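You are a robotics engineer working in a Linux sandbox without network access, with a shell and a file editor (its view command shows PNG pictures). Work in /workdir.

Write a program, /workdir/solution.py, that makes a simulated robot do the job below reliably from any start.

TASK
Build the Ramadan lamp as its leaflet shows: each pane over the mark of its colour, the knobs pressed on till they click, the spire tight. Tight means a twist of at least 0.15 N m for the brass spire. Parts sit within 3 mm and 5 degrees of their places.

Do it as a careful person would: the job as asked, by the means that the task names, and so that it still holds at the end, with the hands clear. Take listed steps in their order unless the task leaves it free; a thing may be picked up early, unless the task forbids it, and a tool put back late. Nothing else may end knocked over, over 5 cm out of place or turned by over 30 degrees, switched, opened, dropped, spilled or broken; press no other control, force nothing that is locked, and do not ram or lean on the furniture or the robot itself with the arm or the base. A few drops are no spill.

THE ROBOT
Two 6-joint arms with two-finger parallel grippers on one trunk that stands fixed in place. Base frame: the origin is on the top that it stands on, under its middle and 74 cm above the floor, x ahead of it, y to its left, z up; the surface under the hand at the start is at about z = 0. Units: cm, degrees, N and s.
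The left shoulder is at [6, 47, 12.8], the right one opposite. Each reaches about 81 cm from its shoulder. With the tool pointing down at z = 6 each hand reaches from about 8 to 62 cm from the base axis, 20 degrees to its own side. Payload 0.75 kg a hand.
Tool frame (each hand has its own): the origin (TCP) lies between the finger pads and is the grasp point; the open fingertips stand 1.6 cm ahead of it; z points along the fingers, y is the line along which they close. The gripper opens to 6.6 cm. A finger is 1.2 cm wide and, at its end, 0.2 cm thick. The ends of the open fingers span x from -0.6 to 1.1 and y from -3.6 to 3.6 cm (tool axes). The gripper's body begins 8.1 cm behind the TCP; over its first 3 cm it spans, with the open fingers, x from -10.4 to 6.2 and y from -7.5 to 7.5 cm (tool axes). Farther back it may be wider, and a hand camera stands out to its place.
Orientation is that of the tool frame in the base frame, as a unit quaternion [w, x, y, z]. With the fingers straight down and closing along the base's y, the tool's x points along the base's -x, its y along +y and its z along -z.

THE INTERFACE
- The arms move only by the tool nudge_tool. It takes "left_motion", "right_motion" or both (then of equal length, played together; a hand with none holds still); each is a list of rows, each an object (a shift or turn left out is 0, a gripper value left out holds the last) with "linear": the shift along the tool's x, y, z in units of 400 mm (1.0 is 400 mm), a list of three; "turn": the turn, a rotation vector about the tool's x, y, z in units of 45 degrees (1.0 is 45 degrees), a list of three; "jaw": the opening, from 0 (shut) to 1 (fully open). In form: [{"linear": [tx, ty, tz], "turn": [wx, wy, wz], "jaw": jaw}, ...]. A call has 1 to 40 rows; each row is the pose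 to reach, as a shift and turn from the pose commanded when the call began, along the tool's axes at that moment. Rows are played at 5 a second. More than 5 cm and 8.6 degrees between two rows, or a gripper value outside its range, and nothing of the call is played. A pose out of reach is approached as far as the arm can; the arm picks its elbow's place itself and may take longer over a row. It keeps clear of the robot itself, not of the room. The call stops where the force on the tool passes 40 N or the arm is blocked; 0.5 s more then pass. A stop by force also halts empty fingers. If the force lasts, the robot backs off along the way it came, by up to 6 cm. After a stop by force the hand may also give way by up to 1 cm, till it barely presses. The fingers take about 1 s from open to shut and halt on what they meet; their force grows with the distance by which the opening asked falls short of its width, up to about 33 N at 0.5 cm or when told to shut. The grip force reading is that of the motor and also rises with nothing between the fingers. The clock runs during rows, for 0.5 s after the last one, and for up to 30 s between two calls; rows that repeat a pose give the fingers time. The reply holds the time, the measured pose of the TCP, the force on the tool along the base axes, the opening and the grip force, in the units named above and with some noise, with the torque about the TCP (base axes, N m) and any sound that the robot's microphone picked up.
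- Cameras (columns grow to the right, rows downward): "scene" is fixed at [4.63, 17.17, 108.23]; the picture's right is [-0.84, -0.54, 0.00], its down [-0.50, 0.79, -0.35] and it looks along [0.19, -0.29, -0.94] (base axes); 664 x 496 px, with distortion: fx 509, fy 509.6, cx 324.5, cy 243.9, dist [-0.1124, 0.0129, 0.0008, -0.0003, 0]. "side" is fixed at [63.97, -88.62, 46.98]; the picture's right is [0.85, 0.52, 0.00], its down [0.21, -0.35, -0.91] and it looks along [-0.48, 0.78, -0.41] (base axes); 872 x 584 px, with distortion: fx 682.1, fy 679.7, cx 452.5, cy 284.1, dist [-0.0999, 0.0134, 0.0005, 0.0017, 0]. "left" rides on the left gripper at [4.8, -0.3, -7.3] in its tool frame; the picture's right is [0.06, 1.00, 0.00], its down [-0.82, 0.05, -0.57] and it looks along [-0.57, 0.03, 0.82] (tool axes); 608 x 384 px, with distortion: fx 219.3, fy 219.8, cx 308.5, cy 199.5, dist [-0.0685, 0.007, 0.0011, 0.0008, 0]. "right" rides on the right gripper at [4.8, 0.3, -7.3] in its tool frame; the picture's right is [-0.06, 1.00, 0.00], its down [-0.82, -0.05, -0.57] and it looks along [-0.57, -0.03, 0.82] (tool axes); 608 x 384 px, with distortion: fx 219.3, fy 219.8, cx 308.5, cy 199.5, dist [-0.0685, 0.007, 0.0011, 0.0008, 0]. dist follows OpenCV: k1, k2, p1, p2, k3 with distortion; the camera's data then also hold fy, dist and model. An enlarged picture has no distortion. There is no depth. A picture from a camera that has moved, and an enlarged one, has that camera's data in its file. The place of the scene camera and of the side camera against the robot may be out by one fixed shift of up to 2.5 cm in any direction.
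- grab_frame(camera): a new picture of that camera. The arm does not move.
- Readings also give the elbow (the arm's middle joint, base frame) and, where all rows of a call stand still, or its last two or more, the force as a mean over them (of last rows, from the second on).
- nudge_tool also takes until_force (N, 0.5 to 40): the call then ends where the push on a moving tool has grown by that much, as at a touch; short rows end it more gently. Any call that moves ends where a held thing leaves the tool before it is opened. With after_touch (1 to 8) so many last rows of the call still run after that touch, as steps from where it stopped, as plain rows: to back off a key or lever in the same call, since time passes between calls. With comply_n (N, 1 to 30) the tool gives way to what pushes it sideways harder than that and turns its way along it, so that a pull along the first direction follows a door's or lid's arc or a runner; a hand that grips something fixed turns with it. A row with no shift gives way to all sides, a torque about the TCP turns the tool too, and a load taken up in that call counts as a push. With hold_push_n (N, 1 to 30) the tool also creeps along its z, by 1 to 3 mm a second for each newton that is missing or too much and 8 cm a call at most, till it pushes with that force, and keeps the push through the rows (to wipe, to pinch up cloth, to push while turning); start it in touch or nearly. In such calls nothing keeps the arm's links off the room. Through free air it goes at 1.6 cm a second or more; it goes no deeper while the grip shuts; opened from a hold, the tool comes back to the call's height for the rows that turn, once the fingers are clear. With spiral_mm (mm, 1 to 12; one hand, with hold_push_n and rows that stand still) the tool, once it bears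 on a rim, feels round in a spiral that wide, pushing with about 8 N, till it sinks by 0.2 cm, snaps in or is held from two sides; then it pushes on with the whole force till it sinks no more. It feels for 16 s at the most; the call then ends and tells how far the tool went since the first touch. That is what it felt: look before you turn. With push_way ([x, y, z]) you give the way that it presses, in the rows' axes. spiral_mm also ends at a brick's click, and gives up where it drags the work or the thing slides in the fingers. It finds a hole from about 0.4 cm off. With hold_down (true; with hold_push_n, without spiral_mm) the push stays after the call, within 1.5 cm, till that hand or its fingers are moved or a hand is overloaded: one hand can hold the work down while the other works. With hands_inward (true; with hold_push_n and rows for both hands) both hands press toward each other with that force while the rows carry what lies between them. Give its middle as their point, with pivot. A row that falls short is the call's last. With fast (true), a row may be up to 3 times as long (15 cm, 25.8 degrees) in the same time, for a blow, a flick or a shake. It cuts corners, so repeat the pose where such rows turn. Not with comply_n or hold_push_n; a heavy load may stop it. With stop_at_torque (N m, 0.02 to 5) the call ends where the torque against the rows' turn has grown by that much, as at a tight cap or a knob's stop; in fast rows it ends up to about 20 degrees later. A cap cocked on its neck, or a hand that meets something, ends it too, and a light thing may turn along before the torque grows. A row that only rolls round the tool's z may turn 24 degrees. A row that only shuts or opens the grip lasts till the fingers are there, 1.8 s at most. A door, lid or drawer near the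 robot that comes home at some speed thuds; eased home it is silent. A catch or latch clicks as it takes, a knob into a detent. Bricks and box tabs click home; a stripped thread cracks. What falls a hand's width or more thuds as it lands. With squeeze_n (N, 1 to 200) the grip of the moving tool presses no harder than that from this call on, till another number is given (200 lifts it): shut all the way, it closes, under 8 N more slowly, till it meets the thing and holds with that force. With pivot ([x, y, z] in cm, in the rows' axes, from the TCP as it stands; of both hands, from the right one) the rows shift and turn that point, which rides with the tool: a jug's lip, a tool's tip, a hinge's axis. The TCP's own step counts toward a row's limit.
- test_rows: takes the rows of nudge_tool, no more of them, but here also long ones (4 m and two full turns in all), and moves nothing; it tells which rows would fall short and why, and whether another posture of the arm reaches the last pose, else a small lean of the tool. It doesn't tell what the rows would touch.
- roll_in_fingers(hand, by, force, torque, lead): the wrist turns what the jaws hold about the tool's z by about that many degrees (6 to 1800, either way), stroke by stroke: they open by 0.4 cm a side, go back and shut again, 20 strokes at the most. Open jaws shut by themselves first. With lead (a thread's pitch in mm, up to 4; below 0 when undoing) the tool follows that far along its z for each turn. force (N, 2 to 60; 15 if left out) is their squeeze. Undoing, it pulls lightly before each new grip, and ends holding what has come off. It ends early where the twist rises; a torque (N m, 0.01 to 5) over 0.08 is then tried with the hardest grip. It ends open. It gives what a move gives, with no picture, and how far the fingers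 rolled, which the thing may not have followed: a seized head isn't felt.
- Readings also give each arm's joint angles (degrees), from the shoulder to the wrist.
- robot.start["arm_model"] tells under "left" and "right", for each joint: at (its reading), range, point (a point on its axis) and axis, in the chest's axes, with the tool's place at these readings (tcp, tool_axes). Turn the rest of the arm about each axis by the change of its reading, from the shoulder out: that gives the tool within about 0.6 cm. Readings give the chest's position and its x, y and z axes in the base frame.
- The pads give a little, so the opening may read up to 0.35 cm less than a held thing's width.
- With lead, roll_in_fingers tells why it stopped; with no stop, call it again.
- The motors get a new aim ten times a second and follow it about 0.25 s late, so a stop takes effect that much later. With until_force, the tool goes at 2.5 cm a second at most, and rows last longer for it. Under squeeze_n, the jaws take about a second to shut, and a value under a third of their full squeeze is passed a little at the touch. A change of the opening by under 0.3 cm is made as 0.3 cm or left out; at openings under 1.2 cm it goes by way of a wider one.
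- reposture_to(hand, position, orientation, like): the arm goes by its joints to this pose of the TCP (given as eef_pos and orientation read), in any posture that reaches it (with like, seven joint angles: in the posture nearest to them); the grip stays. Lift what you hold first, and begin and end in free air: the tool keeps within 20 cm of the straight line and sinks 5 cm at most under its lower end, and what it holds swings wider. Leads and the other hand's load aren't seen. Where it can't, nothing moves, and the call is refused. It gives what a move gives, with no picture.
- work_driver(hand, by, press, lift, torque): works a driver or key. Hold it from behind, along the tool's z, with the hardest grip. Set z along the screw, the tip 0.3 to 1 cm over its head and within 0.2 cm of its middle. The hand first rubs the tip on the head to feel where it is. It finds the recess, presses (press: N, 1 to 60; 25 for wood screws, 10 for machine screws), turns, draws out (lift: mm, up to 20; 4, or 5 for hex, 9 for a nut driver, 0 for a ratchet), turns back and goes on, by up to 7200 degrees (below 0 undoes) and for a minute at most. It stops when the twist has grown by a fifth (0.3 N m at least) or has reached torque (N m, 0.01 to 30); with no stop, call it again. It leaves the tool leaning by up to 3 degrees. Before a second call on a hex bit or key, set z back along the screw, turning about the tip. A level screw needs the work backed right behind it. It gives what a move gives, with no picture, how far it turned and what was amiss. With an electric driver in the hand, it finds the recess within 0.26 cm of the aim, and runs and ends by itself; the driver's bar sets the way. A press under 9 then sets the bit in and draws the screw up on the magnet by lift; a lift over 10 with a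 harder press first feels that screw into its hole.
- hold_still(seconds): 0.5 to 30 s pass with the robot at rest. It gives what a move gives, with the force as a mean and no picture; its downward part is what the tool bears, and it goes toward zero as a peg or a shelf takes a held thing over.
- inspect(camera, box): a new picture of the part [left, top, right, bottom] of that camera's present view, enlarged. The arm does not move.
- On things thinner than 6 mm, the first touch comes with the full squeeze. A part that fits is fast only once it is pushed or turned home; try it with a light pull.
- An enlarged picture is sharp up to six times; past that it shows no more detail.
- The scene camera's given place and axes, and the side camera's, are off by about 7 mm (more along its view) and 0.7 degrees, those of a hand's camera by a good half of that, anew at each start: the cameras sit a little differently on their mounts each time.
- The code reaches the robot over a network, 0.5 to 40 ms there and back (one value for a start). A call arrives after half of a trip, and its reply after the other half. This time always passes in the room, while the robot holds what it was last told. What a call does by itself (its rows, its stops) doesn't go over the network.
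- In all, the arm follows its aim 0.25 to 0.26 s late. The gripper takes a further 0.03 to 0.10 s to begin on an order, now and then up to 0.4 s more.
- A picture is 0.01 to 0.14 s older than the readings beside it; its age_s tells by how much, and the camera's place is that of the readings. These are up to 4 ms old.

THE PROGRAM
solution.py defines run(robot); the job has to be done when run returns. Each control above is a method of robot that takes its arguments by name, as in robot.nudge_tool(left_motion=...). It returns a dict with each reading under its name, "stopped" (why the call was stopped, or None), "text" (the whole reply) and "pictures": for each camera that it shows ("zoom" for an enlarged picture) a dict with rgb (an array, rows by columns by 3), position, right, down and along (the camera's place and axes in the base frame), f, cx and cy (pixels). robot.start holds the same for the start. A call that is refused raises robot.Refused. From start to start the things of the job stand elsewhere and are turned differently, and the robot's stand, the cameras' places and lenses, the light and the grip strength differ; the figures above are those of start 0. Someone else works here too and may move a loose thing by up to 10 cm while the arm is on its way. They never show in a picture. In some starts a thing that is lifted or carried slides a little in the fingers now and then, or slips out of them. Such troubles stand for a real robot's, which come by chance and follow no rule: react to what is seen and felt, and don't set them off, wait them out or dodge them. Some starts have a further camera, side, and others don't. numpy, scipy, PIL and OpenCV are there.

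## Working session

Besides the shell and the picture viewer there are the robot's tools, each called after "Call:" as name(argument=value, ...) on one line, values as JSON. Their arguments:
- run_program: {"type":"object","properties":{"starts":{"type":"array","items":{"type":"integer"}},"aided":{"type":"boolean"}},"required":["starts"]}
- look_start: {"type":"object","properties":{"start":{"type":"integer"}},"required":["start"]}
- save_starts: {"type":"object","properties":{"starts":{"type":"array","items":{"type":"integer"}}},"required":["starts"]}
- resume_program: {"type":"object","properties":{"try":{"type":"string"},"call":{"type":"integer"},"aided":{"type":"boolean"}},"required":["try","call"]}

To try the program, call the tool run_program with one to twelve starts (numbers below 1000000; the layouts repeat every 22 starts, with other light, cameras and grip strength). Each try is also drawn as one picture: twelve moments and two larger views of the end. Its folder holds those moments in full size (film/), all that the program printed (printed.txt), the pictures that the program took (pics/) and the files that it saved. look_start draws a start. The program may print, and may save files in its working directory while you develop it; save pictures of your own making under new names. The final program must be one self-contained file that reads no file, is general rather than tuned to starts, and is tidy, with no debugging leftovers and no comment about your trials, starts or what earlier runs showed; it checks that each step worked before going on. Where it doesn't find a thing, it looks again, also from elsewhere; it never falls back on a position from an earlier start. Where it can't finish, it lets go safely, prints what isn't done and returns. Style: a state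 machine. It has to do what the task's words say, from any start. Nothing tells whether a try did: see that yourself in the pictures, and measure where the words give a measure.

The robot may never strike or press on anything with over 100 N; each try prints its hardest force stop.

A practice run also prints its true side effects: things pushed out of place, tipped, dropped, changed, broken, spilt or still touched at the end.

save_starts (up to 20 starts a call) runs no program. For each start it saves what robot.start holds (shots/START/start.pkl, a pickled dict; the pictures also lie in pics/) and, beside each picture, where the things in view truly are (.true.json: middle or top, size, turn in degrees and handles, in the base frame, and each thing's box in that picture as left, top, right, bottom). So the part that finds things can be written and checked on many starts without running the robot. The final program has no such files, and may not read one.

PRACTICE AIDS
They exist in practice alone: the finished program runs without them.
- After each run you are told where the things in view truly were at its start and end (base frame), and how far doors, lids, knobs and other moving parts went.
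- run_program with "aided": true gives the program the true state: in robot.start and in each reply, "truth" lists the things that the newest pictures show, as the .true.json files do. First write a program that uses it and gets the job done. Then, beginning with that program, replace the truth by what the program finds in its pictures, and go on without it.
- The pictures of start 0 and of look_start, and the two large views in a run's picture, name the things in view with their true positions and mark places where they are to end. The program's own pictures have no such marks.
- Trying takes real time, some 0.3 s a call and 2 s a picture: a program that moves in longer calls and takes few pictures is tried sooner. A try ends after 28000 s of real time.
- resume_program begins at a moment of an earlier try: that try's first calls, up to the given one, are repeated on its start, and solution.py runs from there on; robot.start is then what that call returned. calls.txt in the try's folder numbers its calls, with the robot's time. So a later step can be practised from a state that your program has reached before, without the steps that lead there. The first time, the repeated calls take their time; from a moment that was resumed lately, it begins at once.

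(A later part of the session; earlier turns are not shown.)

```bash
cd /workdir; cat src/a_geometry.py src/c_shapes.py src/b_arm.py
```

```text
"""Builds the Ramadan lamp: candle, panes, collar, knobs, dome, two beads and the spire.

Both arms are first calibrated on pictures of the lamp's frame and the table is surveyed. Then a
state machine takes one part after the other: it finds the part, plans a grip that suits both the
place where it lies and its seat (by way of the table if there is none), measures it in the fingers
against the lamp, feeds it in and checks the result. Lengths are in cm, angles in degrees and poses
are 4 x 4 matrices.
"""
import itertools
import re
from dataclasses import dataclass, replace
from functools import lru_cache

import cv2
import numpy as np
from scipy.spatial.transform import Rotation

cv2.setNumThreads(1)

# ---------------------------------------------------------------------------------------- geometry

X, Y, Z = 0, 1, 2
UP = np.array([0.0, 0.0, 1.0])
COS30 = np.cos(np.pi / 6)
inv = np.linalg.inv


def norm(v):
    return np.linalg.norm(v, axis=-1)


def unit(v):
    return v / (norm(v)[..., None] + 1e-12)


def wrap(angle, period=360):
    return (angle + period / 2) % period - period / 2


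def turn(axis, angle):
    """Rotations about a coordinate axis; angle may be an array."""
    a = np.radians(np.asarray(angle, float))
    i, j = (axis + 1) % 3, (axis + 2) % 3
    pose = np.zeros(a.shape + (4, 4))
    pose[..., axis, axis] = pose[..., 3, 3] = 1
    pose[..., i, i] = pose[..., j, j] = np.cos(a)
    pose[..., j, i] = np.sin(a)
    pose[..., i, j] = -np.sin(a)
    return pose


def shift(x=0.0, y=0.0, z=0.0):
    xyz = np.stack(np.broadcast_arrays(x, y, z), -1)
    pose = np.tile(np.eye(4), xyz.shape[:-1] + (1, 1))
    pose[..., :3, 3] = xyz
    return pose


def motion(six):
    """Poses from shifts and rotation vectors."""
    six = np.asarray(six, float)
    pose = shift(*np.moveaxis(six[..., :3], -1, 0))
    matrices = Rotation.from_rotvec(six[..., 3:].reshape(-1, 3), degrees=True).as_matrix()
    pose[..., :3, :3] = matrices.reshape(six.shape[:-1] + (3, 3))
    return pose


def six_of(pose):
    """The inverse of motion."""
    vectors = Rotation.from_matrix(pose[..., :3, :3].reshape(-1, 3, 3)).as_rotvec(degrees=True)
    return np.concatenate([pose[..., :3, 3], vectors.reshape(pose.shape[:-2] + (3,))], -1)


def carry(pose, points):
    """Points, given in the axes of one or many poses, in the axes that those are given in."""
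    points = np.asarray(points, float)
    if points.ndim == 1:
        return pose[..., :3, :3] @ points + pose[..., :3, 3]
    return points @ np.swapaxes(pose[..., :3, :3], -1, -2) + pose[..., None, :3, 3]


def between(first, last, shares):
    """Poses on the straight way from one pose to another."""
    return first @ motion(np.multiply.outer(shares, six_of(inv(first) @ last)))


def heading(v):
    return np.degrees(np.arctan2(v[..., 1], v[..., 0]))


def lean(pose):
    """Angle between a pose's z axis and the vertical."""
    return np.degrees(np.arccos(np.clip(pose[..., 2, 2], -1, 1)))


def grid(*axes):
    """All combinations of the given values, one array for each axis."""
    return [a.ravel() for a in np.meshgrid(*axes, indexing="ij")]


def least_squares(residuals, size, rounds=6):
    """Gauss-Newton from zero; residuals takes and gives one row for each trial."""
    x = np.zeros(size)
    trials = np.vstack([np.zeros(size), 1e-3 * np.eye(size)])
    for _ in range(rounds):
        r = residuals(x + trials)
        x = x - np.linalg.lstsq((r[1:] - r[0]).T / 1e-3, r[0], rcond=None)[0]
    return x


def note(*words, **more):
    for listener in LISTENERS:
        listener(*words, **more)


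LISTENERS = []


class Setback(Exception):
    """A step has not worked."""
from a_geometry import *

# ------------------------------------------------------------------------------------------ shapes


class Shape:
    """A body made of flat faces."""

    def __init__(self, *lofts):
        """Each loft is a stack of rings of corners, bottom first and counterclockwise."""
        corners, faces = [], []
        for rings in lofts:
            rings = np.asarray(rings, float)
            index = len(corners) + np.arange(rings[..., 0].size).reshape(rings.shape[:2])
            ahead = np.roll(index, -1, 1)
            faces += list(np.stack([index[:-1], ahead[:-1], ahead[1:], index[1:]], -1).reshape(-1, 4))
            if not np.allclose(rings[0], rings[-1]):
                faces += [index[0, ::-1], index[-1]]
            corners += list(rings.reshape(-1, 3))
        self.corners = np.array(corners)
        self.middle = (self.corners.min(0) + self.corners.max(0)) / 2
        self.radius = norm(self.corners - self.middle).max()
        self.normals = unit(np.array([np.cross(self.corners[f], self.corners[np.roll(f, -1)]).sum(0) for f in faces]))
        sides = {}
        for number, face in enumerate(faces):
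            for pair in zip(face, np.roll(face, -1)):
                sides.setdefault(tuple(sorted(pair)), []).append(number)
        self.edges = np.array(list(sides))
        self.beside = self.normals[[(s[0], s[-1]) for s in sides.values()]]  # of the faces at each edge
        self.creased = np.sum(self.beside[:, 0] * self.beside[:, 1], -1) < 0.9
        self.triangles = np.array([(f[0], a, b) for f in faces for a, b in zip(f[1:], f[2:])])

    @lru_cache(None)
    def skin(self, spacing):
        """Points all over the surface."""
        def thin(points):
            return points[np.unique(np.round(points / spacing) @ (1, 1e3, 1e6), return_index=True)[1]]

        patches = [self.corners]
        for a, b, c in self.corners[self.triangles]:
            u, v = grid(*[np.linspace(0, 1, int(2 * side / spacing) + 2) for side in (max(norm(b - a), norm(c - a)), norm(c - b))])
            patches.append(thin(a + np.outer(u, b - a) + np.outer(u * v, c - b)))
        return thin(np.vstack(patches))

    def hides(self, pose, points):
        """Which points lie behind the shape; pose and points are in a camera's axes."""
        middle, hidden = carry(pose, self.middle), np.zeros(len(points), bool)
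        near = (norm(np.cross(unit(points), middle)) < self.radius) & (norm(points) > norm(middle) - self.radius)
        if near.any():
            triangles = carry(pose, self.corners)[self.triangles]
            triangles = triangles[np.linalg.det(triangles) < -1e-6]
            weights = inv(triangles.transpose(0, 2, 1)).astype(np.float32) @ points[near].T.astype(np.float32)
            hidden[near] = np.any((weights.min(1) >= 0) & (weights.sum(1) > 1 + 0.04 / norm(points[near])), 0)
        return hidden


def lathe(profile, sides=24, pose=np.eye(4)):
    angles = np.arange(sides) * 2 * np.pi / sides
    return carry(pose, [np.stack([r * np.cos(angles), r * np.sin(angles), np.full(sides, z)], 1) for r, z in profile])


def hexagon(profile):
    """A six-sided loft from distances to the flats; a corner lies on the x axis."""
    return lathe([(flat / COS30, z) for flat, z in profile], 6)


def slabs(*levels):
    """A four-sided loft from (x0, x1, y0, y1, z)."""
    return np.array([[(x0, y0, z), (x1, y0, z), (x1, y1, z), (x0, y1, z)] for x0, x1, y0, y1, z in levels], float)


def box(x0, x1, y0, y1, z0, z1):
    return slabs((x0, x1, y0, y1, z0), (x0, x1, y0, y1, z1))


DECK, POST_TOP, PIN_TOP, PIN_CIRCLE, PANE_PLANE, WOOD_TOP = 3.6, 12.7, 14.6, 6.466, 5.6, 1.2


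def frame_shape():
    lofts = [hexagon([(7.4, 0), (7.4, 0.6), (4.465, 2.2)]), hexagon([(6.7, 2.6), (6.7, DECK)]),
             lathe([(2, DECK), (2, 4.86), (1.55, 4.86), (1.55, DECK), (2, DECK)])]
    for corner in turn(Z, np.arange(0, 360, 60)):
        lofts.append(lathe([(0.25, POST_TOP), (0.25, PIN_TOP - 0.115), (0.135, PIN_TOP)], 12, corner @ shift(PIN_CIRCLE)))
        lofts.append(carry(corner @ turn(Z, 30), box(5.8, 6.05, -2.3, 2.3, DECK, 4.2)))
        for wall, rim in (((5.8, 6.1), (5.95, 6.1)), ((5.1, 5.4), (5.1, 5.25))):
            for side in (1, -1):
                rings = [[(inner, -2.3, z), (inner, -inner / 3 ** 0.5, z), (outer, -outer / 3 ** 0.5, z), (outer, -2.3, z)]
                         for (inner, outer), z in ((wall, DECK), (wall, POST_TOP - 0.42), (rim, POST_TOP))]
                lofts.append(carry(corner @ turn(Z, 30 * side), np.multiply(rings, (1, side, 1))[:, ::side]))
    return Shape(*lofts)


def bored(profile, bore, chamfer, depth):
    """A turned part with a chamfered hole in its underside."""
    inside = [(bore, depth), (bore, chamfer - bore), (chamfer, 0)]
    return Shape(lathe(inside[2:] + profile + inside))


FRAME = frame_shape()
CANDLE = Shape(lathe([(1.3, 0), (1.5, 0.2), (1.5, 6.8), (1.3, 7), (0.2, 7), (0.4, 7.55), (0.1, 8.6)]))
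PANE = Shape(box(-2.7, 2.7, -0.15, 0.15, 0, 9))
COLLAR = Shape(hexagon([(4.4, 0), (6.9, 0), (6.9, 1), (4.4, 1), (4.4, 0)]))
KNOB = bored([(0.65, 0), (0.65, 1.42), (0.1, 2.4), (0.01, 2.4)], 0.28, 0.37, 1.0)
DOME = Shape(hexagon([(4.1, 0), (4.3, 0.7)]), hexagon([(4.8, 0.7), (4.5, 2.4), (3.5, 3.8), (1.1, 5.6)]),
             lathe([(1.1, 5.6), (1.1, 7.2)]), lathe([(0.3, 7.2), (0.3, 11.6), (0.2, 11.7)], 12))
BLUE_BEAD = bored([(1, 0), (1.5, 0.6), (1.5, 1.6), (1, 2.2), (0.45, 2.2)], 0.33, 0.45, 2.08)
WHITE_BEAD = bored([(0.73, 0), (1.1, 0.46), (1.1, 1.14), (0.73, 1.6), (0.45, 1.6)], 0.33, 0.45, 1.48)
SPIRE = bored([(0.9, 0), (1.25, 0.24), (1.25, 1.24), (0.49, 1.83), (0.1, 4.02), (0.01, 4.02)], 0.3, 0.42, 1.0)
BOARD = Shape(box(-13, 13, -2.5, 2.5, 0, WOOD_TOP),
              *[lathe([(0.2, WOOD_TOP), (0.2, 2)], 8, shift(x)) for x in np.arange(-10.5, 11, 4.2)])
RACK = Shape(box(-3.6, 3.6, -12.1, 12.1, 0, WOOD_TOP),
             *[box(-3.4, 3.4, y - 0.25, y + 0.25, WOOD_TOP, 2.7) for y in np.add(*grid(np.arange(-10.5, 11, 4.2), (-0.8, 0.8)))])
LEAFLET = Shape(slabs((0, 17, -21.3, 21.3, 0), (0, 17, -21.3, 21.3, 0.6), (15, 17, -21.3, 21.3, 38)))

PAD = np.array([0.33, 0.0, 1.55])  # the middle of the fingertips in the tool's axes
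FINGER = slabs((-1.9, 1.9, 0.8, 2.75, -7.4), (-2.7, 3.0, 0.65, 2.85, -5.0), (-2.15, 2.2, 0.45, 2.5, -3.3),
               (-0.15, 0.83, 0, 0.2, PAD[2]))
FINGERS = {1: Shape(FINGER), -1: Shape((FINGER * (1, -1, 1))[:, ::-1])}
PALM = Shape(box(-2, 2, -7.5, 7.5, -10, -7.4), box(-3, 3, -7.5, 7.5, -10, -9), box(-3.8, 3, -3, 3, -20, -9),
             box(-10.6, -3.8, -2.3, 2.3, -13.5, -8.6), box(2, 6.3, -0.8, 0.8, -9.4, -7.2))


def fingers(width):
    """The two fingers as (shape, pose in the tool's axes)."""
    return [(shape, shift(y=side * width / 2)) for side, shape in FINGERS.items()]
from c_shapes import *

# -------------------------------------------------------------------------------------------- arms

ELBOW, FOREARM, HAND = (5.955, 0.0, 30.0), 30.0, 20.0
LOWEST = np.array([-170, -98, 32, -165, 14, -168])  # keeps off the stops and the singular postures
HIGHEST = np.array([170, 66, 172, 165, 121, 168])
PLAY = np.array([0.1, 0.55, 0.4, 0.1, 0.18, 0.1])  # how far friction lets each joint trail its aim
STIFFNESS = np.array([60, 250, 250, 70, 130, 10])  # N m to the radian
JAW = 6.6


def links(q):
    """Poses of the elbow, the wrist and the tool against the shoulder."""
    q = np.moveaxis(np.asarray(q, float), -1, 0)
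    elbow = turn(Z, q[0]) @ turn(Y, q[1]) @ shift(*ELBOW) @ turn(Y, q[2])
    wrist = elbow @ shift(z=FOREARM) @ turn(Z, q[3]) @ turn(Y, q[4])
    return elbow, wrist, wrist @ turn(Z, q[5]) @ shift(z=HAND)


def joints_for(tool):
    """Joint angles for tool poses against the shoulder; NaN where they are out of reach."""
    wrist = tool[..., :3, 3] - HAND * tool[..., :3, 2]
    upper, offset = np.hypot(ELBOW[0], ELBOW[2]), np.arctan2(ELBOW[0], ELBOW[2])
    with np.errstate(invalid="ignore"):
        bend = np.arccos((norm(wrist) ** 2 - upper ** 2 - FOREARM ** 2) / (2 * upper * FOREARM))
    q1 = heading(wrist)
    q2 = np.degrees(np.arctan2(norm(wrist[..., :2]), wrist[..., 2]) - offset
                    - np.arctan2(FOREARM * np.sin(bend), upper + FOREARM * np.cos(bend)))
    q3 = np.degrees(bend + offset)
    rest = turn(Y, -q2 - q3) @ turn(Z, -q1) @ tool
    q6 = np.degrees(np.arctan2(rest[..., 2, 1], -rest[..., 2, 0]))
    return np.stack([q1, q2, q3, heading(rest[..., :3, 2]), lean(rest), q6], -1)


def allowed(q):
    return np.all((q >= LOWEST) & (q <= HIGHEST), -1)


def weight_on_joints(q):
    """The pattern of gravity's torque on each joint."""
    elbow, wrist, tool = links(q)
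    pull = np.cross(tool[..., :3, 2], -UP)
    fore = np.sin(np.radians(q[..., 1] + q[..., 2]))
    pitch = np.sum(pull * elbow[..., :3, 1], -1)
    return np.stack([0 * fore, np.sin(np.radians(q[..., 1] + 11)) + 0.6 * fore + 0.2 * pitch,
                     fore + 0.4 * pitch, np.sum(pull * elbow[..., :3, 2], -1),
                     np.sum(pull * wrist[..., :3, 1], -1),
                     np.sum(np.cross(tool[..., :3, 0], -UP) * tool[..., :3, 2], -1)], -1)


def camera_pose(picture):
    axes = np.transpose([picture["right"], picture["down"], picture["along"]])
    pose = shift(*picture["position"])
    pose[:3, :3] = Rotation.from_matrix(axes).as_matrix()
    return pose


class Dropped(Setback):
    """The held part has left the fingers."""


class Arm:
    """One arm: where it truly is, and how to get it to a pose in spite of sag and friction."""

    def __init__(self, robot, side):
        self.robot, self.side = robot, side
        model = robot.start["arm_model"][side]
        self.shoulder = shift(*np.add(model["point"][1], np.round(robot.start["chest position"], 1)))
        self.signs = np.ones(6)
        self.signs[[0, 3, 5]] = np.sign(model["axis"][0][2])
        self.errors = np.zeros((4, 6))  # of the shoulder, joint zeros, joint sag and camera mount
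        self.read(robot.start)
        self.aim, self.way, self.lead = self.q.copy(), np.zeros(6), 0.0
        self.lens = {key: robot.start["pictures"][side][key] for key in ("f", "cx", "cy")}
        self.lens["size"] = robot.start["pictures"][side]["rgb"].shape[1::-1]
        self.mount = inv(self.as_read(self.q)) @ camera_pose(robot.start["pictures"][side])
        self.clicked = self.stirred = False
        self.held = None  # the part in the fingers
        self.grip = None  # its pose in the tool's axes

    def read(self, reply):
        """Takes in a reply; the rounded joint angles are refined by the tool's pose."""
        def value(name):
            return np.array(reply[f"{self.side}_{name}"], float)
        pose = shift(*value("eef_pos"))
        pose[:3, :3] = Rotation.from_quat(np.roll(value("orientation"), -1)).as_matrix()
        rough = np.delete(value("joint angles"), 2) * self.signs
        spread = np.repeat([0.008, 0.04], 3)
        self.q = rough + least_squares(
            lambda d: np.hstack([d / 0.03, six_of(inv(pose) @ self.as_read(rough + d)) / spread]), 6, 1)
        self.width, self.force = float(value("gripper_width")), value("wrist_force")
        self.reply = reply

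    def as_read(self, q):
        return self.shoulder @ links(q)[2]

    def links(self, q, errors=None):
        """True poses of the elbow, the wrist and the tool at these joint readings."""
        base, zeros, sag, _ = np.moveaxis(self.errors if errors is None else errors, -2, 0)
        return [self.shoulder @ motion(base) @ link for link in links(q + zeros + sag * weight_on_joints(q))]

    @property
    def tool(self):
        return self.links(self.q)[2]

    @property
    def bodies(self):
        """The hand as (shape, pose)."""
        tool = self.tool
        return [(PALM, tool)] + [(shape, tool @ pose) for shape, pose in fingers(self.width)]

    @property
    def eye(self):
        """True pose of the camera in the tool's axes."""
        return self.mount @ motion(self.errors[3])

    def solve(self, tool):
        """Joint readings at which the tool truly has these poses."""
        base, zeros, sag, _ = self.errors
        q = joints_for(inv(self.shoulder @ motion(base)) @ tool) - zeros
        return q - sag * weight_on_joints(q - sag * weight_on_joints(q))

    def play(self, aims, opening=None):
        """Sends joint aims as rows of tool poses."""
        for first in range(0, len(aims), 40):
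            batch = np.array(aims[first:first + 40])
            steps = six_of(inv(self.as_read(self.aim)) @ self.as_read(batch))
            rows = [{"linear": (s[:3] / 40).tolist(), "turn": (s[3:] / 45).tolist()} for s in steps]
            if opening is not None:
                rows[0]["jaw"] = float(np.clip(opening / JAW, 0, 1))
            self.read(self.robot.nudge_tool(**{f"{self.side}_motion": rows}))
            self.clicked |= bool(re.search("heard:.*(snap|click)", self.reply["text"]))
            self.aim, self.stirred = batch[-1], True
            if self.reply["stopped"] or "out of reach" in self.reply["text"]:
                self.aim, self.way = self.q.copy(), np.zeros(6)
                cause = self.reply["stopped"] or "out of reach"
                raise (Dropped if "left the tool" in cause else Setback)(f"the {self.side} arm was stopped: {cause}")

    def follow(self, route, stride=3.5):
        """Goes through joint readings; the aim leads each joint by its friction."""
        route = np.vstack([self.q, route])
        centre = self.aim - self.q - PLAY * self.way
        aims = [self.aim]
        for here, there in zip(route, route[1:]):
            self.way = np.where(abs(there - here) > 0.06, np.sign(there - here), self.way)
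            aims += list(np.linspace(aims[-1], there + centre + PLAY * self.way, 21)[1:])
        poses = self.as_read(np.array(aims))
        steps = six_of(inv(poses[:-1]) @ poses[1:])
        effort = np.cumsum([0, *np.maximum(norm(steps[:, :3]) / stride, norm(steps[:, 3:]) / 7) + 1e-9])
        count = int(effort[-1]) + 1
        marks = np.linspace(0, effort[-1], count + 1)[1:]
        if count > 2:
            marks = np.sort([*marks, 0.3 * marks[0], marks[-1] - 0.3 * marks[0]])
        self.play(np.transpose([np.interp(marks, effort, a) for a in np.transpose(aims)]))

    def step_to(self, tool, stride=2.0):
        """Goes straight to a true pose, once."""
        start = self.tool
        count = int(norm(tool[:3, 3] - start[:3, 3]) / 2) + 1
        route = self.solve(between(start, tool, np.linspace(0, 1, count + 1)[1:]))
        if not np.isfinite(route).all() or abs(route - self.q).max() > 90:
            raise Setback(f"the {self.side} arm cannot reach on a straight way")
        self.follow(route, stride)

    def miss(self, tool, point=(0, 0, 0)):
        """By how much a point of the tool is off the place that it has at that pose."""
        return carry(self.tool, point) - carry(tool, point)

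    def settle(self, tool, within=0.1, point=(0, 0, 0), tries=6):
        for _ in range(tries):
            if norm(self.miss(tool, point)) < within:
                break
            self.step_to(tool)

    def feed(self, tool, way=UP, point=PAD, step=0.15, push=0.4, steer=True, beyond=0.0):
        """Goes to a pose from the side way, in short steps, and up to beyond past it. With steer it keeps a point
        on its line, else it leaves that to a guide. It ends where it trails its aim by push; gives the distance left."""
        self.lead = 0.0
        for _ in range(150):
            miss = self.miss(tool, point)
            left, aside = miss @ way, miss - (miss @ way) * way
            if left < 0.04 - beyond or self.lead > push or self.lead > 0.1 and self.force @ way > 6 + 22 * push:
                break
            ahead = min(step, left + beyond + 0.02) * (0.35 if steer and norm(aside) > 0.13 else 1)
            goal = shift(*0.4 * aside + (left - ahead) * way) @ tool if steer else shift(*-ahead * way) @ self.tool
            self.step_to(goal, 1.0)
            self.lead += self.miss(goal, point) @ way
        return left

    def ease(self, way=UP):
        """Takes back the push that feed has built up."""
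        if self.lead > 0.1:
            self.play([self.aim + self.solve(shift(*self.lead * way) @ self.tool) - self.solve(self.tool)])
        self.lead = 0.0

    def bear_down(self, point, force):
        """Adds to the push that a point of the tool exerts straight down."""
        heights = carry(self.links(self.q + np.vstack([np.zeros(6), 0.01 * np.eye(6)]))[2], point)[:, 2]
        levers = (heights[1:] - heights[0]) / 100 / np.radians(0.01)
        self.play([self.aim - np.degrees(force * levers / STIFFNESS)])

    def set_jaw(self, opening):
        if abs(opening - self.width) > 0.1:
            self.play([self.aim] * 2, opening)

    def rest(self):
        """Lets the arm come to rest after a move."""
        if self.stirred:
            self.read(self.robot.hold_still(seconds=0.5))
            self.stirred = False
```

```bash
cd /workdir; cat src/d_vision.py src/e_room.py
```

```text
from b_arm import *

# ------------------------------------------------------------------------------------------ vision


def ramp(value, low, high):
    return np.clip((value - low) / (high - low), 0, 1)


FINE = (0.12, 0.08, 0.06)  # how far edges are looked for, round by round, once a shape is nearly in place
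TABLE_HUE = np.array([-0.23, 0.11], np.float32)  # logarithms of red and of blue over green


def sample(image, pixels):
    flat = pixels.reshape(-1, pixels.shape[-2], 2).astype(np.float32)
    values = cv2.remap(image, flat, None, cv2.INTER_LINEAR, borderMode=cv2.BORDER_REPLICATE)
    return values.reshape(pixels.shape[:-1] + image.shape[2:])


class View:
    """An undistorted picture of a hand camera."""

    def __init__(self, arm, picture):
        self.arm, self.rgb = arm, picture["rgb"]
        self.focal, self.centre = picture["f"], np.array([picture["cx"], picture["cy"]])
        self.size = np.array(self.rgb.shape[1::-1])
        self.q = joints_for(inv(arm.shoulder) @ camera_pose(picture) @ inv(arm.mount))
        self.width = arm.width
        self.place()

    def place(self):
        """Puts the camera, and the fingers in front of it, where the calibration has them."""
        tool = self.arm.links(self.q)[2]
        self.pose = tool @ self.arm.eye
        self.blockers = [(shape, tool @ pose) for shape, pose in fingers(self.width)]

    def pixels(self, points):
        local = carry(inv(self.pose), points)
        return local[..., :2] / np.maximum(local[..., 2:], 0.1) * self.focal + self.centre

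    def inside(self, pixels, border=3):
        return np.all((pixels >= border) & (pixels < self.size - 1 - border), -1)

    def scale(self, point):
        """Pixels to the cm at a point."""
        return self.focal / np.maximum(carry(inv(self.pose), point)[..., 2], 1)

    def hidden(self, points, bodies):
        local, hidden = carry(inv(self.pose), points), np.zeros(len(points), bool)
        for shape, pose in bodies:
            hidden[~hidden] = shape.hides(inv(self.pose) @ pose, local[~hidden])
        return hidden

    @lru_cache(12)
    def smooth(self, sigma=0.8):
        return cv2.GaussianBlur(self.rgb.astype(np.float32), (0, 0), sigma)

    @lru_cache(12)
    def tint(self, colour):
        """How much each pixel has a colour, from 0 to 1; the table serves as the standard."""
        logs = np.log(self.smooth() + 6)
        hue, light = logs[..., ::2] - logs[..., 1:2], logs[..., 1]
        table = norm(hue[::6, ::6] - TABLE_HUE) < 0.13
        table.flat[0] |= not table.any()
        warm, cold = np.moveaxis(hue - (np.median(hue[::6, ::6][table], 0) if table.mean() > 0.05 else TABLE_HUE), -1, 0)
        light = light - np.median(light[::6, ::6][table])
        if colour == "brass":
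            return ramp(warm - cold, 0.64, 1.04) * ramp(warm, 0.98, 0.78) * ramp(warm, 0.08, 0.23)
        if colour == "red":
            return ramp(warm, 0.5, 0.75) * ramp(warm + cold, -0.1, 0.15)
        if colour == "green":
            return ramp(warm, 0.15, 0) * ramp(warm + cold, -0.2, -0.45)
        if colour == "blue":
            return ramp(cold, 0.12, 0.35)
        if colour == "table":
            return ramp(np.hypot(warm, cold), 0.24, 0.14) * ramp(light, -1.0, -0.7)
        pale = ramp(warm, 0.08, 0.18) * ramp(warm, 0.6, 0.5) * ramp(cold, -0.75, -0.55)
        if colour == "white":
            return pale * ramp(light, -0.3, 0.35)
        wood = pale * ramp(cold, -0.12, -0.22) * ramp(light, 0.75, 0.55)
        return wood if colour == "wood" else np.maximum(wood, np.maximum(self.tint("red"), self.tint("green")))

    @lru_cache(4)
    def edge_distances(self):
        """For each of eight directions, how many pixels away the nearest edge with such a normal is."""
        gx, gy = (cv2.Sobel(self.smooth(1.2), -1, *order) for order in ((1, 0), (0, 1)))
        edges = cv2.Canny(gx.astype(np.int16), gy.astype(np.int16), 8, 18, L2gradient=True) > 0
        angle = np.degrees(np.arctan2(2 * np.sum(gx * gy, -1), np.sum(gx ** 2 - gy ** 2, -1))) / 2
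        return np.array([cv2.distanceTransform((~edges | (abs(wrap(angle - 22.5 * k, 180)) > 17)).astype(np.uint8), cv2.DIST_L2, 3)
                         for k in range(8)])

    def silhouette(self, bodies):
        mask = np.zeros(self.size[::-1], np.uint8)
        for shape, pose in bodies:
            local = carry(inv(self.pose) @ pose, shape.corners)
            corners = local[shape.triangles]
            showing = (corners[..., 2].max(1) > 0.5) & (np.linalg.det(corners) < 0)
            for triangle in np.round(8 * self.pixels(carry(pose, shape.corners))).astype(np.int32)[shape.triangles[showing]]:
                cv2.fillConvexPoly(mask, triangle, 1, shift=3)
        return mask

    def uncovered(self, bodies):
        """A mask of the pixels that show neither these bodies nor the fingers."""
        return 1 - cv2.dilate(self.silhouette(self.blockers + list(bodies)), np.ones((5, 5), np.uint8))

    def edges(self, shape, pose, others, spacing, outline_only=False):
        """Points on the visible edges (in the shape's axes) and the edges' normals in the picture."""
        ends = shape.corners[shape.edges]
        facing = np.einsum("eki,ei->ek", shape.beside, carry(inv(pose), self.pose[:3, 3]) - ends[:, 0]) > 0
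        chosen = facing[:, 0] != facing[:, 1]
        if not outline_only:
            chosen |= shape.creased & facing.all(1)
        ends, outward = ends[chosen], shape.beside[chosen].sum(1)
        tips = self.pixels(carry(pose, ends))
        astray = np.any((tips.max(1) < 0) | (tips.min(1) > self.size), 1)
        lengths = np.minimum(norm(tips[:, 1] - tips[:, 0]), 2000) * ~astray
        total = np.cumsum(lengths)
        marks = np.arange(spacing / 2, lengths.sum(), spacing)
        edge = np.searchsorted(total, marks)
        along = ends[edge, 1] - ends[edge, 0]
        points = ends[edge, 1] - along * ((total[edge] - marks) / lengths[edge])[:, None]
        world = carry(pose, points)
        pixels = self.pixels(world)
        normals = unit(self.pixels(carry(pose, points + 0.001 * along)) - pixels)[:, ::-1] * (1, -1)
        normals *= np.sign(np.sum(normals * (self.pixels(carry(pose, points + 0.01 * outward[edge])) - pixels), 1))[:, None]
        keep = self.inside(pixels)
        keep[keep] = ~self.hidden(world[keep], self.blockers + list(others) + [(shape, pose)])
        if outline_only:
            beyond = np.c_[(pixels + 2 * normals - self.centre) / self.focal, np.ones(len(pixels))] * 500
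            keep[keep] = ~shape.hides(inv(self.pose) @ pose, beyond[keep])
        return points[keep], normals[keep]

    def nearest_edges(self, pixels, normals, reach):
        """How far along each normal the likeliest change of colour lies, and whether there is one."""
        pitch = max(0.5, reach / 12)
        offsets, image = np.arange(-14, 15) * pitch, self.smooth(max(0.8, round(0.7 * pitch, 1)))
        line = pixels[:, None] + normals[:, None] * offsets[:, None]
        across = (normals[:, ::-1] * (1, -1))[:, None] * 1.5 * max(pitch, 1)
        profile = sum(sample(image, line + side * across) for side in (-1, 0, 1)) / 3
        slope = norm(profile[:, 2:] - profile[:, :-2]) / (2 * pitch)
        peaks = (slope[:, 1:-1] >= slope[:, 2:]) & (slope[:, 1:-1] > slope[:, :-2])
        merit = np.sqrt(slope[:, 1:-1]) * peaks * np.exp(-0.5 * (offsets[2:-2] / (0.6 * reach)) ** 2)
        best = merit.argmax(1)
        left, top, right = (slope[np.arange(len(best)), best + k] for k in range(3))
        finer = np.clip(0.5 * (left - right) / np.minimum(left - 2 * top + right, -1e-6), -0.5, 0.5)
        return offsets[best + 2] + pitch * finer, ramp(top * max(pitch, 1), 1.0, 5.0) * peaks.any(1)


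def match_outline(shape, colour, pose, views, spread, axes, others=(), blurs=(0.8, 0.4, 0.2, 0.1)):
    """Searches at random for the pose at which the outline best parts the colour from the rest.

    spread holds the doubts in shift and turn along the given axes. Gives the pose and the mean contrast.
    """
    chance, tints = np.random.default_rng(0), [view.tint(colour) for view in views]
    for blur in np.repeat(blurs, 2):
        steps = chance.normal(size=(300, 6)) * spread * blur / blurs[0] * np.linspace(0, 1, 300)[:, None]
        moves = axes @ motion(steps) @ inv(axes)
        score, count = np.zeros(len(steps)), 0
        for view, image in zip(views, tints):
            scale = view.scale(carry(pose, shape.middle))
            points, normals = view.edges(shape, pose, others, max(2.0, shape.radius * scale / 20), True)
            if len(points):
                reach = max(1.0, blur * scale)
                image = cv2.blur(image, (2 * int(reach) + 1,) * 2)
                pixels = view.pixels(carry(moves @ pose, points))
                contrast = sample(image, pixels - normals * reach) - sample(image, pixels + normals * reach)
                score += np.sum(contrast * view.inside(pixels, 0), 1)
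                count += len(points)
        pose, axes = moves[score.argmax()] @ pose, moves[score.argmax()] @ axes
    return pose, score.max() / (count + 5)


@dataclass
class Sighting:
    """A shape in a view. The doubts with the listed numbers move it, the first one first."""
    view: View
    shape: Shape
    pose: np.ndarray
    others: list
    doubts: tuple = (0,)
    agreeing: float = 0.0  # the share of its edges that the picture bears out
    points: int = 0


def match_together(sightings, doubts, reaches=(0.3, 0.2, 0.12, 0.08, 0.06)):
    """Draws the shapes' edges onto those in the pictures; each doubt is a pair of axes and a spread along them."""
    axes, spread = np.array([d[0] for d in doubts]), np.concatenate([d[1] for d in doubts])
    x = np.zeros(len(spread))
    for reach in reaches:
        moves = axes @ motion((x + np.vstack([0 * x, 1e-3 * np.eye(len(x))])).reshape(len(x) + 1, -1, 6)) @ inv(axes)
        found = [np.zeros((0, len(x) + 5))]
        for number, sighting in enumerate(sightings):
            view, trials = sighting.view, sighting.pose
            for doubt in sighting.doubts:
                trials = moves[:, doubt] @ trials
            scale = view.scale(carry(trials[0], sighting.shape.middle))
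            spacing = np.clip(sighting.shape.radius * scale / 30, 2, 8)
            points, normals = view.edges(sighting.shape, trials[0], sighting.others, spacing)
            if len(points):
                world = carry(trials, points)
                pixels, scale = view.pixels(world), view.scale(world[0])
                offsets, strength = view.nearest_edges(pixels[0], normals, max(2.0, reach * np.median(scale)))
                slopes = np.sum((pixels[1:] - pixels[0]) * normals, -1) / 1e-3
                columns = [*slopes / scale, offsets / scale, strength, np.maximum(0.015, 0.6 / scale), max(1, len(points) / 50), number]
                found.append(np.transpose(np.broadcast_arrays(*columns)))
        slopes, (offsets, strength, noise, crowding, owner) = np.vstack(found)[:, :len(x)], np.vstack(found)[:, len(x):].T
        step = np.zeros(len(x))
        for tolerance in (0.6, 0.3, 0.2, 0.15):
            misfit = (offsets - slopes @ step) / np.maximum(tolerance * reach, noise)
            weights = strength / (1 + misfit ** 2) ** 2 / noise ** 2 / crowding
            step = np.linalg.solve(slopes.T * weights @ slopes + np.diag(spread ** -2.0), slopes.T * weights @ offsets - x / spread ** 2)
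        x = x + step
    moves = axes @ motion(x.reshape(-1, 6)) @ inv(axes)
    for number, sighting in enumerate(sightings):
        for doubt in sighting.doubts:
            sighting.pose = moves[doubt] @ sighting.pose
        sighting.points = np.sum(owner == number)
        sighting.agreeing = np.sum((strength * (abs(offsets - slopes @ step) < 2 * noise))[owner == number]) / (sighting.points + 5)


def likely_moves(sightings, axes, limits, count):
    """Different motions, within limits along the axes, that bring the shapes' edges near like edges in the pictures."""
    chance, outlines = np.random.default_rng(0), []
    for sighting in sightings:
        view, shape = sighting.view, sighting.shape
        scale = view.scale(carry(sighting.pose, shape.middle))
        points, normals = view.edges(shape, sighting.pose, sighting.others, np.clip(shape.radius * scale / 15, 2, 16))
        some = chance.permutation(len(points))[:120]
        outlines.append((view, scale, carry(sighting.pose, points[some]), np.round(heading(normals[some]) / 22.5).astype(int) % 8))
    points = np.vstack([carry(inv(axes), outline[2]) for outline in outlines] + [UP])[None]
    levers = np.r_[1, 1, 1, np.radians(norm(np.cross(np.eye(3)[:, None], points)).max(1))]
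    steps = chance.uniform(-1, 1, (5000, 6)) * limits * np.linspace(0, 1, 5000)[:, None] ** 0.2
    grain = np.prod(2 * (limits * levers)[limits > 0]) ** (1 / np.sum(limits > 0)) / len(steps) ** (1 / np.sum(limits > 0))
    for reach in np.geomspace(max(1.3 * grain, 0.12), 0.06, 4):
        moves, score = axes @ motion(steps) @ inv(axes), np.zeros(len(steps))
        for view, scale, world, direction in outlines:
            column, row = np.moveaxis(np.clip(np.round(view.pixels(carry(moves, world))), 0, view.size - 1).astype(int), -1, 0)
            score += np.exp(-(view.edge_distances()[direction, row, column] / max(reach * scale, 1.3)) ** 2).sum(1)
        ranked, best = steps[np.argsort(-score)], []
        while len(ranked) and len(best) < 20:
            best.append(ranked[0])
            ranked = ranked[norm((ranked - ranked[0]) * levers) > max(1.5 * reach, 0.25)]
        nudges = chance.normal(size=(60, 1, 6)) * np.linspace(0, 0.8 * reach, 60)[:, None, None] * (limits > 0) / np.maximum(levers, 0.01)
        steps = (best + nudges).reshape(-1, 6)
    return axes @ motion(best[:count]) @ inv(axes)


def agreeing(sightings):
    return sum(s.agreeing * s.points for s in sightings) / max(1, sum(s.points for s in sightings))


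def search_edges(sightings, axes, spread, limits, count=8):
    """Gives the sightings of one shape the pose, within wide limits, at which most of its edges are borne out."""
    trials = []
    for move in [np.eye(4), *likely_moves(sightings, axes, np.array(limits, float), count)]:
        moved = [replace(sighting, pose=move @ sighting.pose, doubts=(0,)) for sighting in sightings]
        match_together(moved, [(move @ axes, spread)], FINE)
        corners = sightings[0].shape.corners
        trials.append((agreeing(moved) - 0.03 * norm(carry(moved[0].pose, corners) - carry(sightings[0].pose, corners)).mean(), moved))
    for sighting, best in zip(sightings, max(trials, key=lambda trial: trial[0])[1]):
        sighting.pose, sighting.agreeing, sighting.points = best.pose, best.agreeing, best.points


def overlap(shape, colour, poses, views, others=()):
    """For each pose, how well the shape's silhouette and the patch of its colour coincide, from 0 to 1."""
    common, either = np.zeros(len(poses)), np.full(len(poses), 1e-6)
    for view in views:
        masks = [view.silhouette([(shape, pose)]) for pose in poses]
        reach = 2 * int(0.4 * view.scale(carry(poses[0], shape.middle))) + 3
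        window = (cv2.dilate(np.max(masks, 0), np.ones((reach, reach), np.uint8)) & view.uncovered(others)) > 0
        tint, area = view.tint(colour)[window], view.scale(carry(poses[0], shape.middle)) ** 2
        common += [np.minimum(mask[window], tint).sum() / area for mask in masks]
        either += [np.maximum(mask[window], tint).sum() / area for mask in masks]
    return common / either


def photograph(arm, point=None, radius=0.0):
    """A picture by the arm's camera: all of its view, or enlarged round a point."""
    arm.rest()
    size = np.array(arm.lens["size"], float)
    middle, half = size / 2, size / 2
    if point is not None:
        local = carry(inv(arm.tool @ arm.eye), point)
        half = half * np.clip(arm.lens["f"] * radius / local[2] / half[1], 1 / 6, 1)
        middle = np.clip(local[:2] / local[2] * arm.lens["f"] + (arm.lens["cx"], arm.lens["cy"]), half, size - half)
    reply = arm.robot.inspect(camera=arm.side, box=[*(middle - half).tolist(), *(middle + half).tolist()])
    return View(arm, reply["pictures"]["zoom"])
from d_vision import *

# ------------------------------------------------------------------------------- keeping clear

CELL, CORNER, CELLS = 0.2, np.array([-16.0, -76.0]), (440, 760)  # the map's rows run along x
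MARGINS = (0.0, 0.2, 0.4, 0.8, 1.4, 2.2)
ROOM = 1.3  # kept round a travelling arm
ARMS_APART = 9.0
PALM_POINTS = PALM.skin(1.8)
FOREARM_POINTS = Shape(box(-2.5, 2.5, -2.5, 2.5, 8, FOREARM + 2)).skin(4.0)


def disc(radius):
    return cv2.getStructuringElement(cv2.MORPH_ELLIPSE, (2 * round(radius / CELL) + 1,) * 2)


def cells(points):
    index = np.clip(np.round((np.nan_to_num(points[..., :2]) - CORNER) / CELL).astype(int), 0, np.subtract(CELLS, 1))
    return index[..., 0], index[..., 1]


def map_points():
    """x and y of every cell of the map."""
    return np.moveaxis(np.indices(CELLS, np.float32), 0, -1) * CELL + CORNER.astype(np.float32)


def footprint(shape, pose, margin):
    """A mask of the map's cells under a shape and within a margin of it."""
    outline = cv2.convexHull(np.transpose(cells(carry(pose, shape.corners)))[:, ::-1].astype(np.int32))
    return cv2.dilate(cv2.fillConvexPoly(np.zeros(CELLS, np.uint8), outline, 1), disc(margin)) > 0


@lru_cache
def finger_points(width):
    return np.vstack([carry(pose, shape.skin(0.6)) for shape, pose in fingers(width)])


class Obstacles:
    """A height map of all that stands on the table."""

    def __init__(self, heights, bodies=()):
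        heights = heights.copy()
        for shape, pose in bodies:
            points = carry(pose, shape.skin(0.14))
            np.maximum.at(heights, cells(points), points[:, 2].astype(np.float32))
        heights[heights <= 0] = -9
        self.layers = np.stack([cv2.dilate(heights, disc(margin)) for margin in MARGINS[1:]], -1)

    def gap(self, points):
        """The least distance from each set of points to an obstacle, up to the widest margin."""
        above = np.maximum(points[..., 2:].astype(np.float32) - self.layers[cells(points)], 0)
        return np.minimum(np.hypot(above.min(-2, initial=99), MARGINS[:-1]).min(-1), MARGINS[-1])


def coarse_points(arm, q):
    """Few points that lie within 3 cm of every part of the hand and the forearm."""
    elbow, _, tool = arm.links(q)
    hand = [(0, 0, z) for z in range(0, -21, -4)] + [(0, y, z) for y in (-5, 5) for z in (-4, -9)] + [(-8, 0, -10), (4, 0, -9)]
    return np.concatenate([carry(tool, hand), carry(elbow, [(0, 0, z) for z in range(0, 30, 5)])], -2)


def gaps(arm, q, obstacles, width):
    """At each of these joint readings, the room round the fingers and round the rest of the arm."""
    tips, body = [np.zeros(0)], [np.zeros(0)]
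    for first in range(0, len(q), 200):
        elbow, _, tool = arm.links(q[first:first + 200])
        palm = carry(inv(elbow) @ tool, PALM_POINTS)
        folded = np.any((norm(palm[..., :2]) < 4.2) & (palm[..., 2] < FOREARM - 7.5), -1)
        points = np.concatenate([carry(tool, PALM_POINTS), carry(elbow, FOREARM_POINTS)], -2)
        body.append(np.minimum(obstacles.gap(points), points[..., 2].min(-1)) * ~folded)
        tips.append(obstacles.gap(carry(tool, finger_points(round(width, 1)))))
    return np.concatenate(tips), np.concatenate(body)


def off_turret(arm, tool):
    """How far the hand keeps from the arm's own turret, beyond what the robot insists on."""
    points = carry(inv(arm.shoulder) @ tool, PALM_POINTS)
    return np.hypot(norm(points[..., :2]), np.maximum(points[..., 2], 0)).min(-1) - 11


def is_clear(arm, q, obstacles, load):
    """At each of these joint readings, whether the arm and its load have room to travel over the table."""
    q = np.atleast_2d(q)
    clear = allowed(q)
    q = q[clear]
    tool = arm.links(q)[2]
    good = (np.minimum(*gaps(arm, q, obstacles, arm.width)) >= ROOM) & (carry(tool, PAD)[:, 2] >= 3.5)
    good &= off_turret(arm, tool) > 0
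    if load is not None:
        points = carry(tool, load)
        good &= (obstacles.gap(points) >= ROOM) & (points[..., 2].min(-1) >= 3)
    clear[clear] = good
    return clear


def apart(arm, q, points):
    """At each of these joint readings, how far the arm's coarse points keep from other points."""
    return norm(coarse_points(arm, q)[..., None, :] - points.reshape(-1, 3)).min((-1, -2), initial=99)


def find_route(starts, goals, clear):
    """Corners of a way in joint space on which clear holds. starts and goals hold the two ends, each followed by
    places above it; failing a way over those, two trees grow toward each other."""
    def free(a, b):
        return clear(np.linspace(a, b, int(abs(b - a).max() / 1.5) + 3)[1:-1]).all()

    start, goal, chance = starts[0], goals[0], np.random.default_rng()
    if free(start, goal):
        return [goal]
    trees = [[[ends[0]]] + [[ends[0], q] for q in ends[1:] if clear(q)[0] and free(ends[0], q)] for ends in (starts, goals)]
    for out, home in sorted(itertools.product(*trees), key=lambda pair: sum(norm(b[-1] - b[0]) for b in pair))[1:]:
        if free(out[-1], home[-1]):
            return (out + home[::-1])[1:]
    for attempt in range(600):
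        grown, waiting = trees[attempt % 2], trees[1 - attempt % 2]
        target = start + (goal - start) * chance.random() + chance.normal((0, -12, -8, 0, 0, 0), (20, 18, 18, 20, 20, 30))
        branch = min(grown, key=lambda b: norm(b[-1] - target))
        target = branch[-1] + (target - branch[-1]) * chance.choice([0.25, 1])
        if clear(target)[0] and free(branch[-1], target):
            grown.append(branch + [target])
            partner = min(waiting, key=lambda b: norm(b[-1] - target))
            if free(target, partner[-1]):
                return (grown[-1] + partner[::-1])[::1 if attempt % 2 == 0 else -1][1:]
    raise Setback("no free way for the arm")
```

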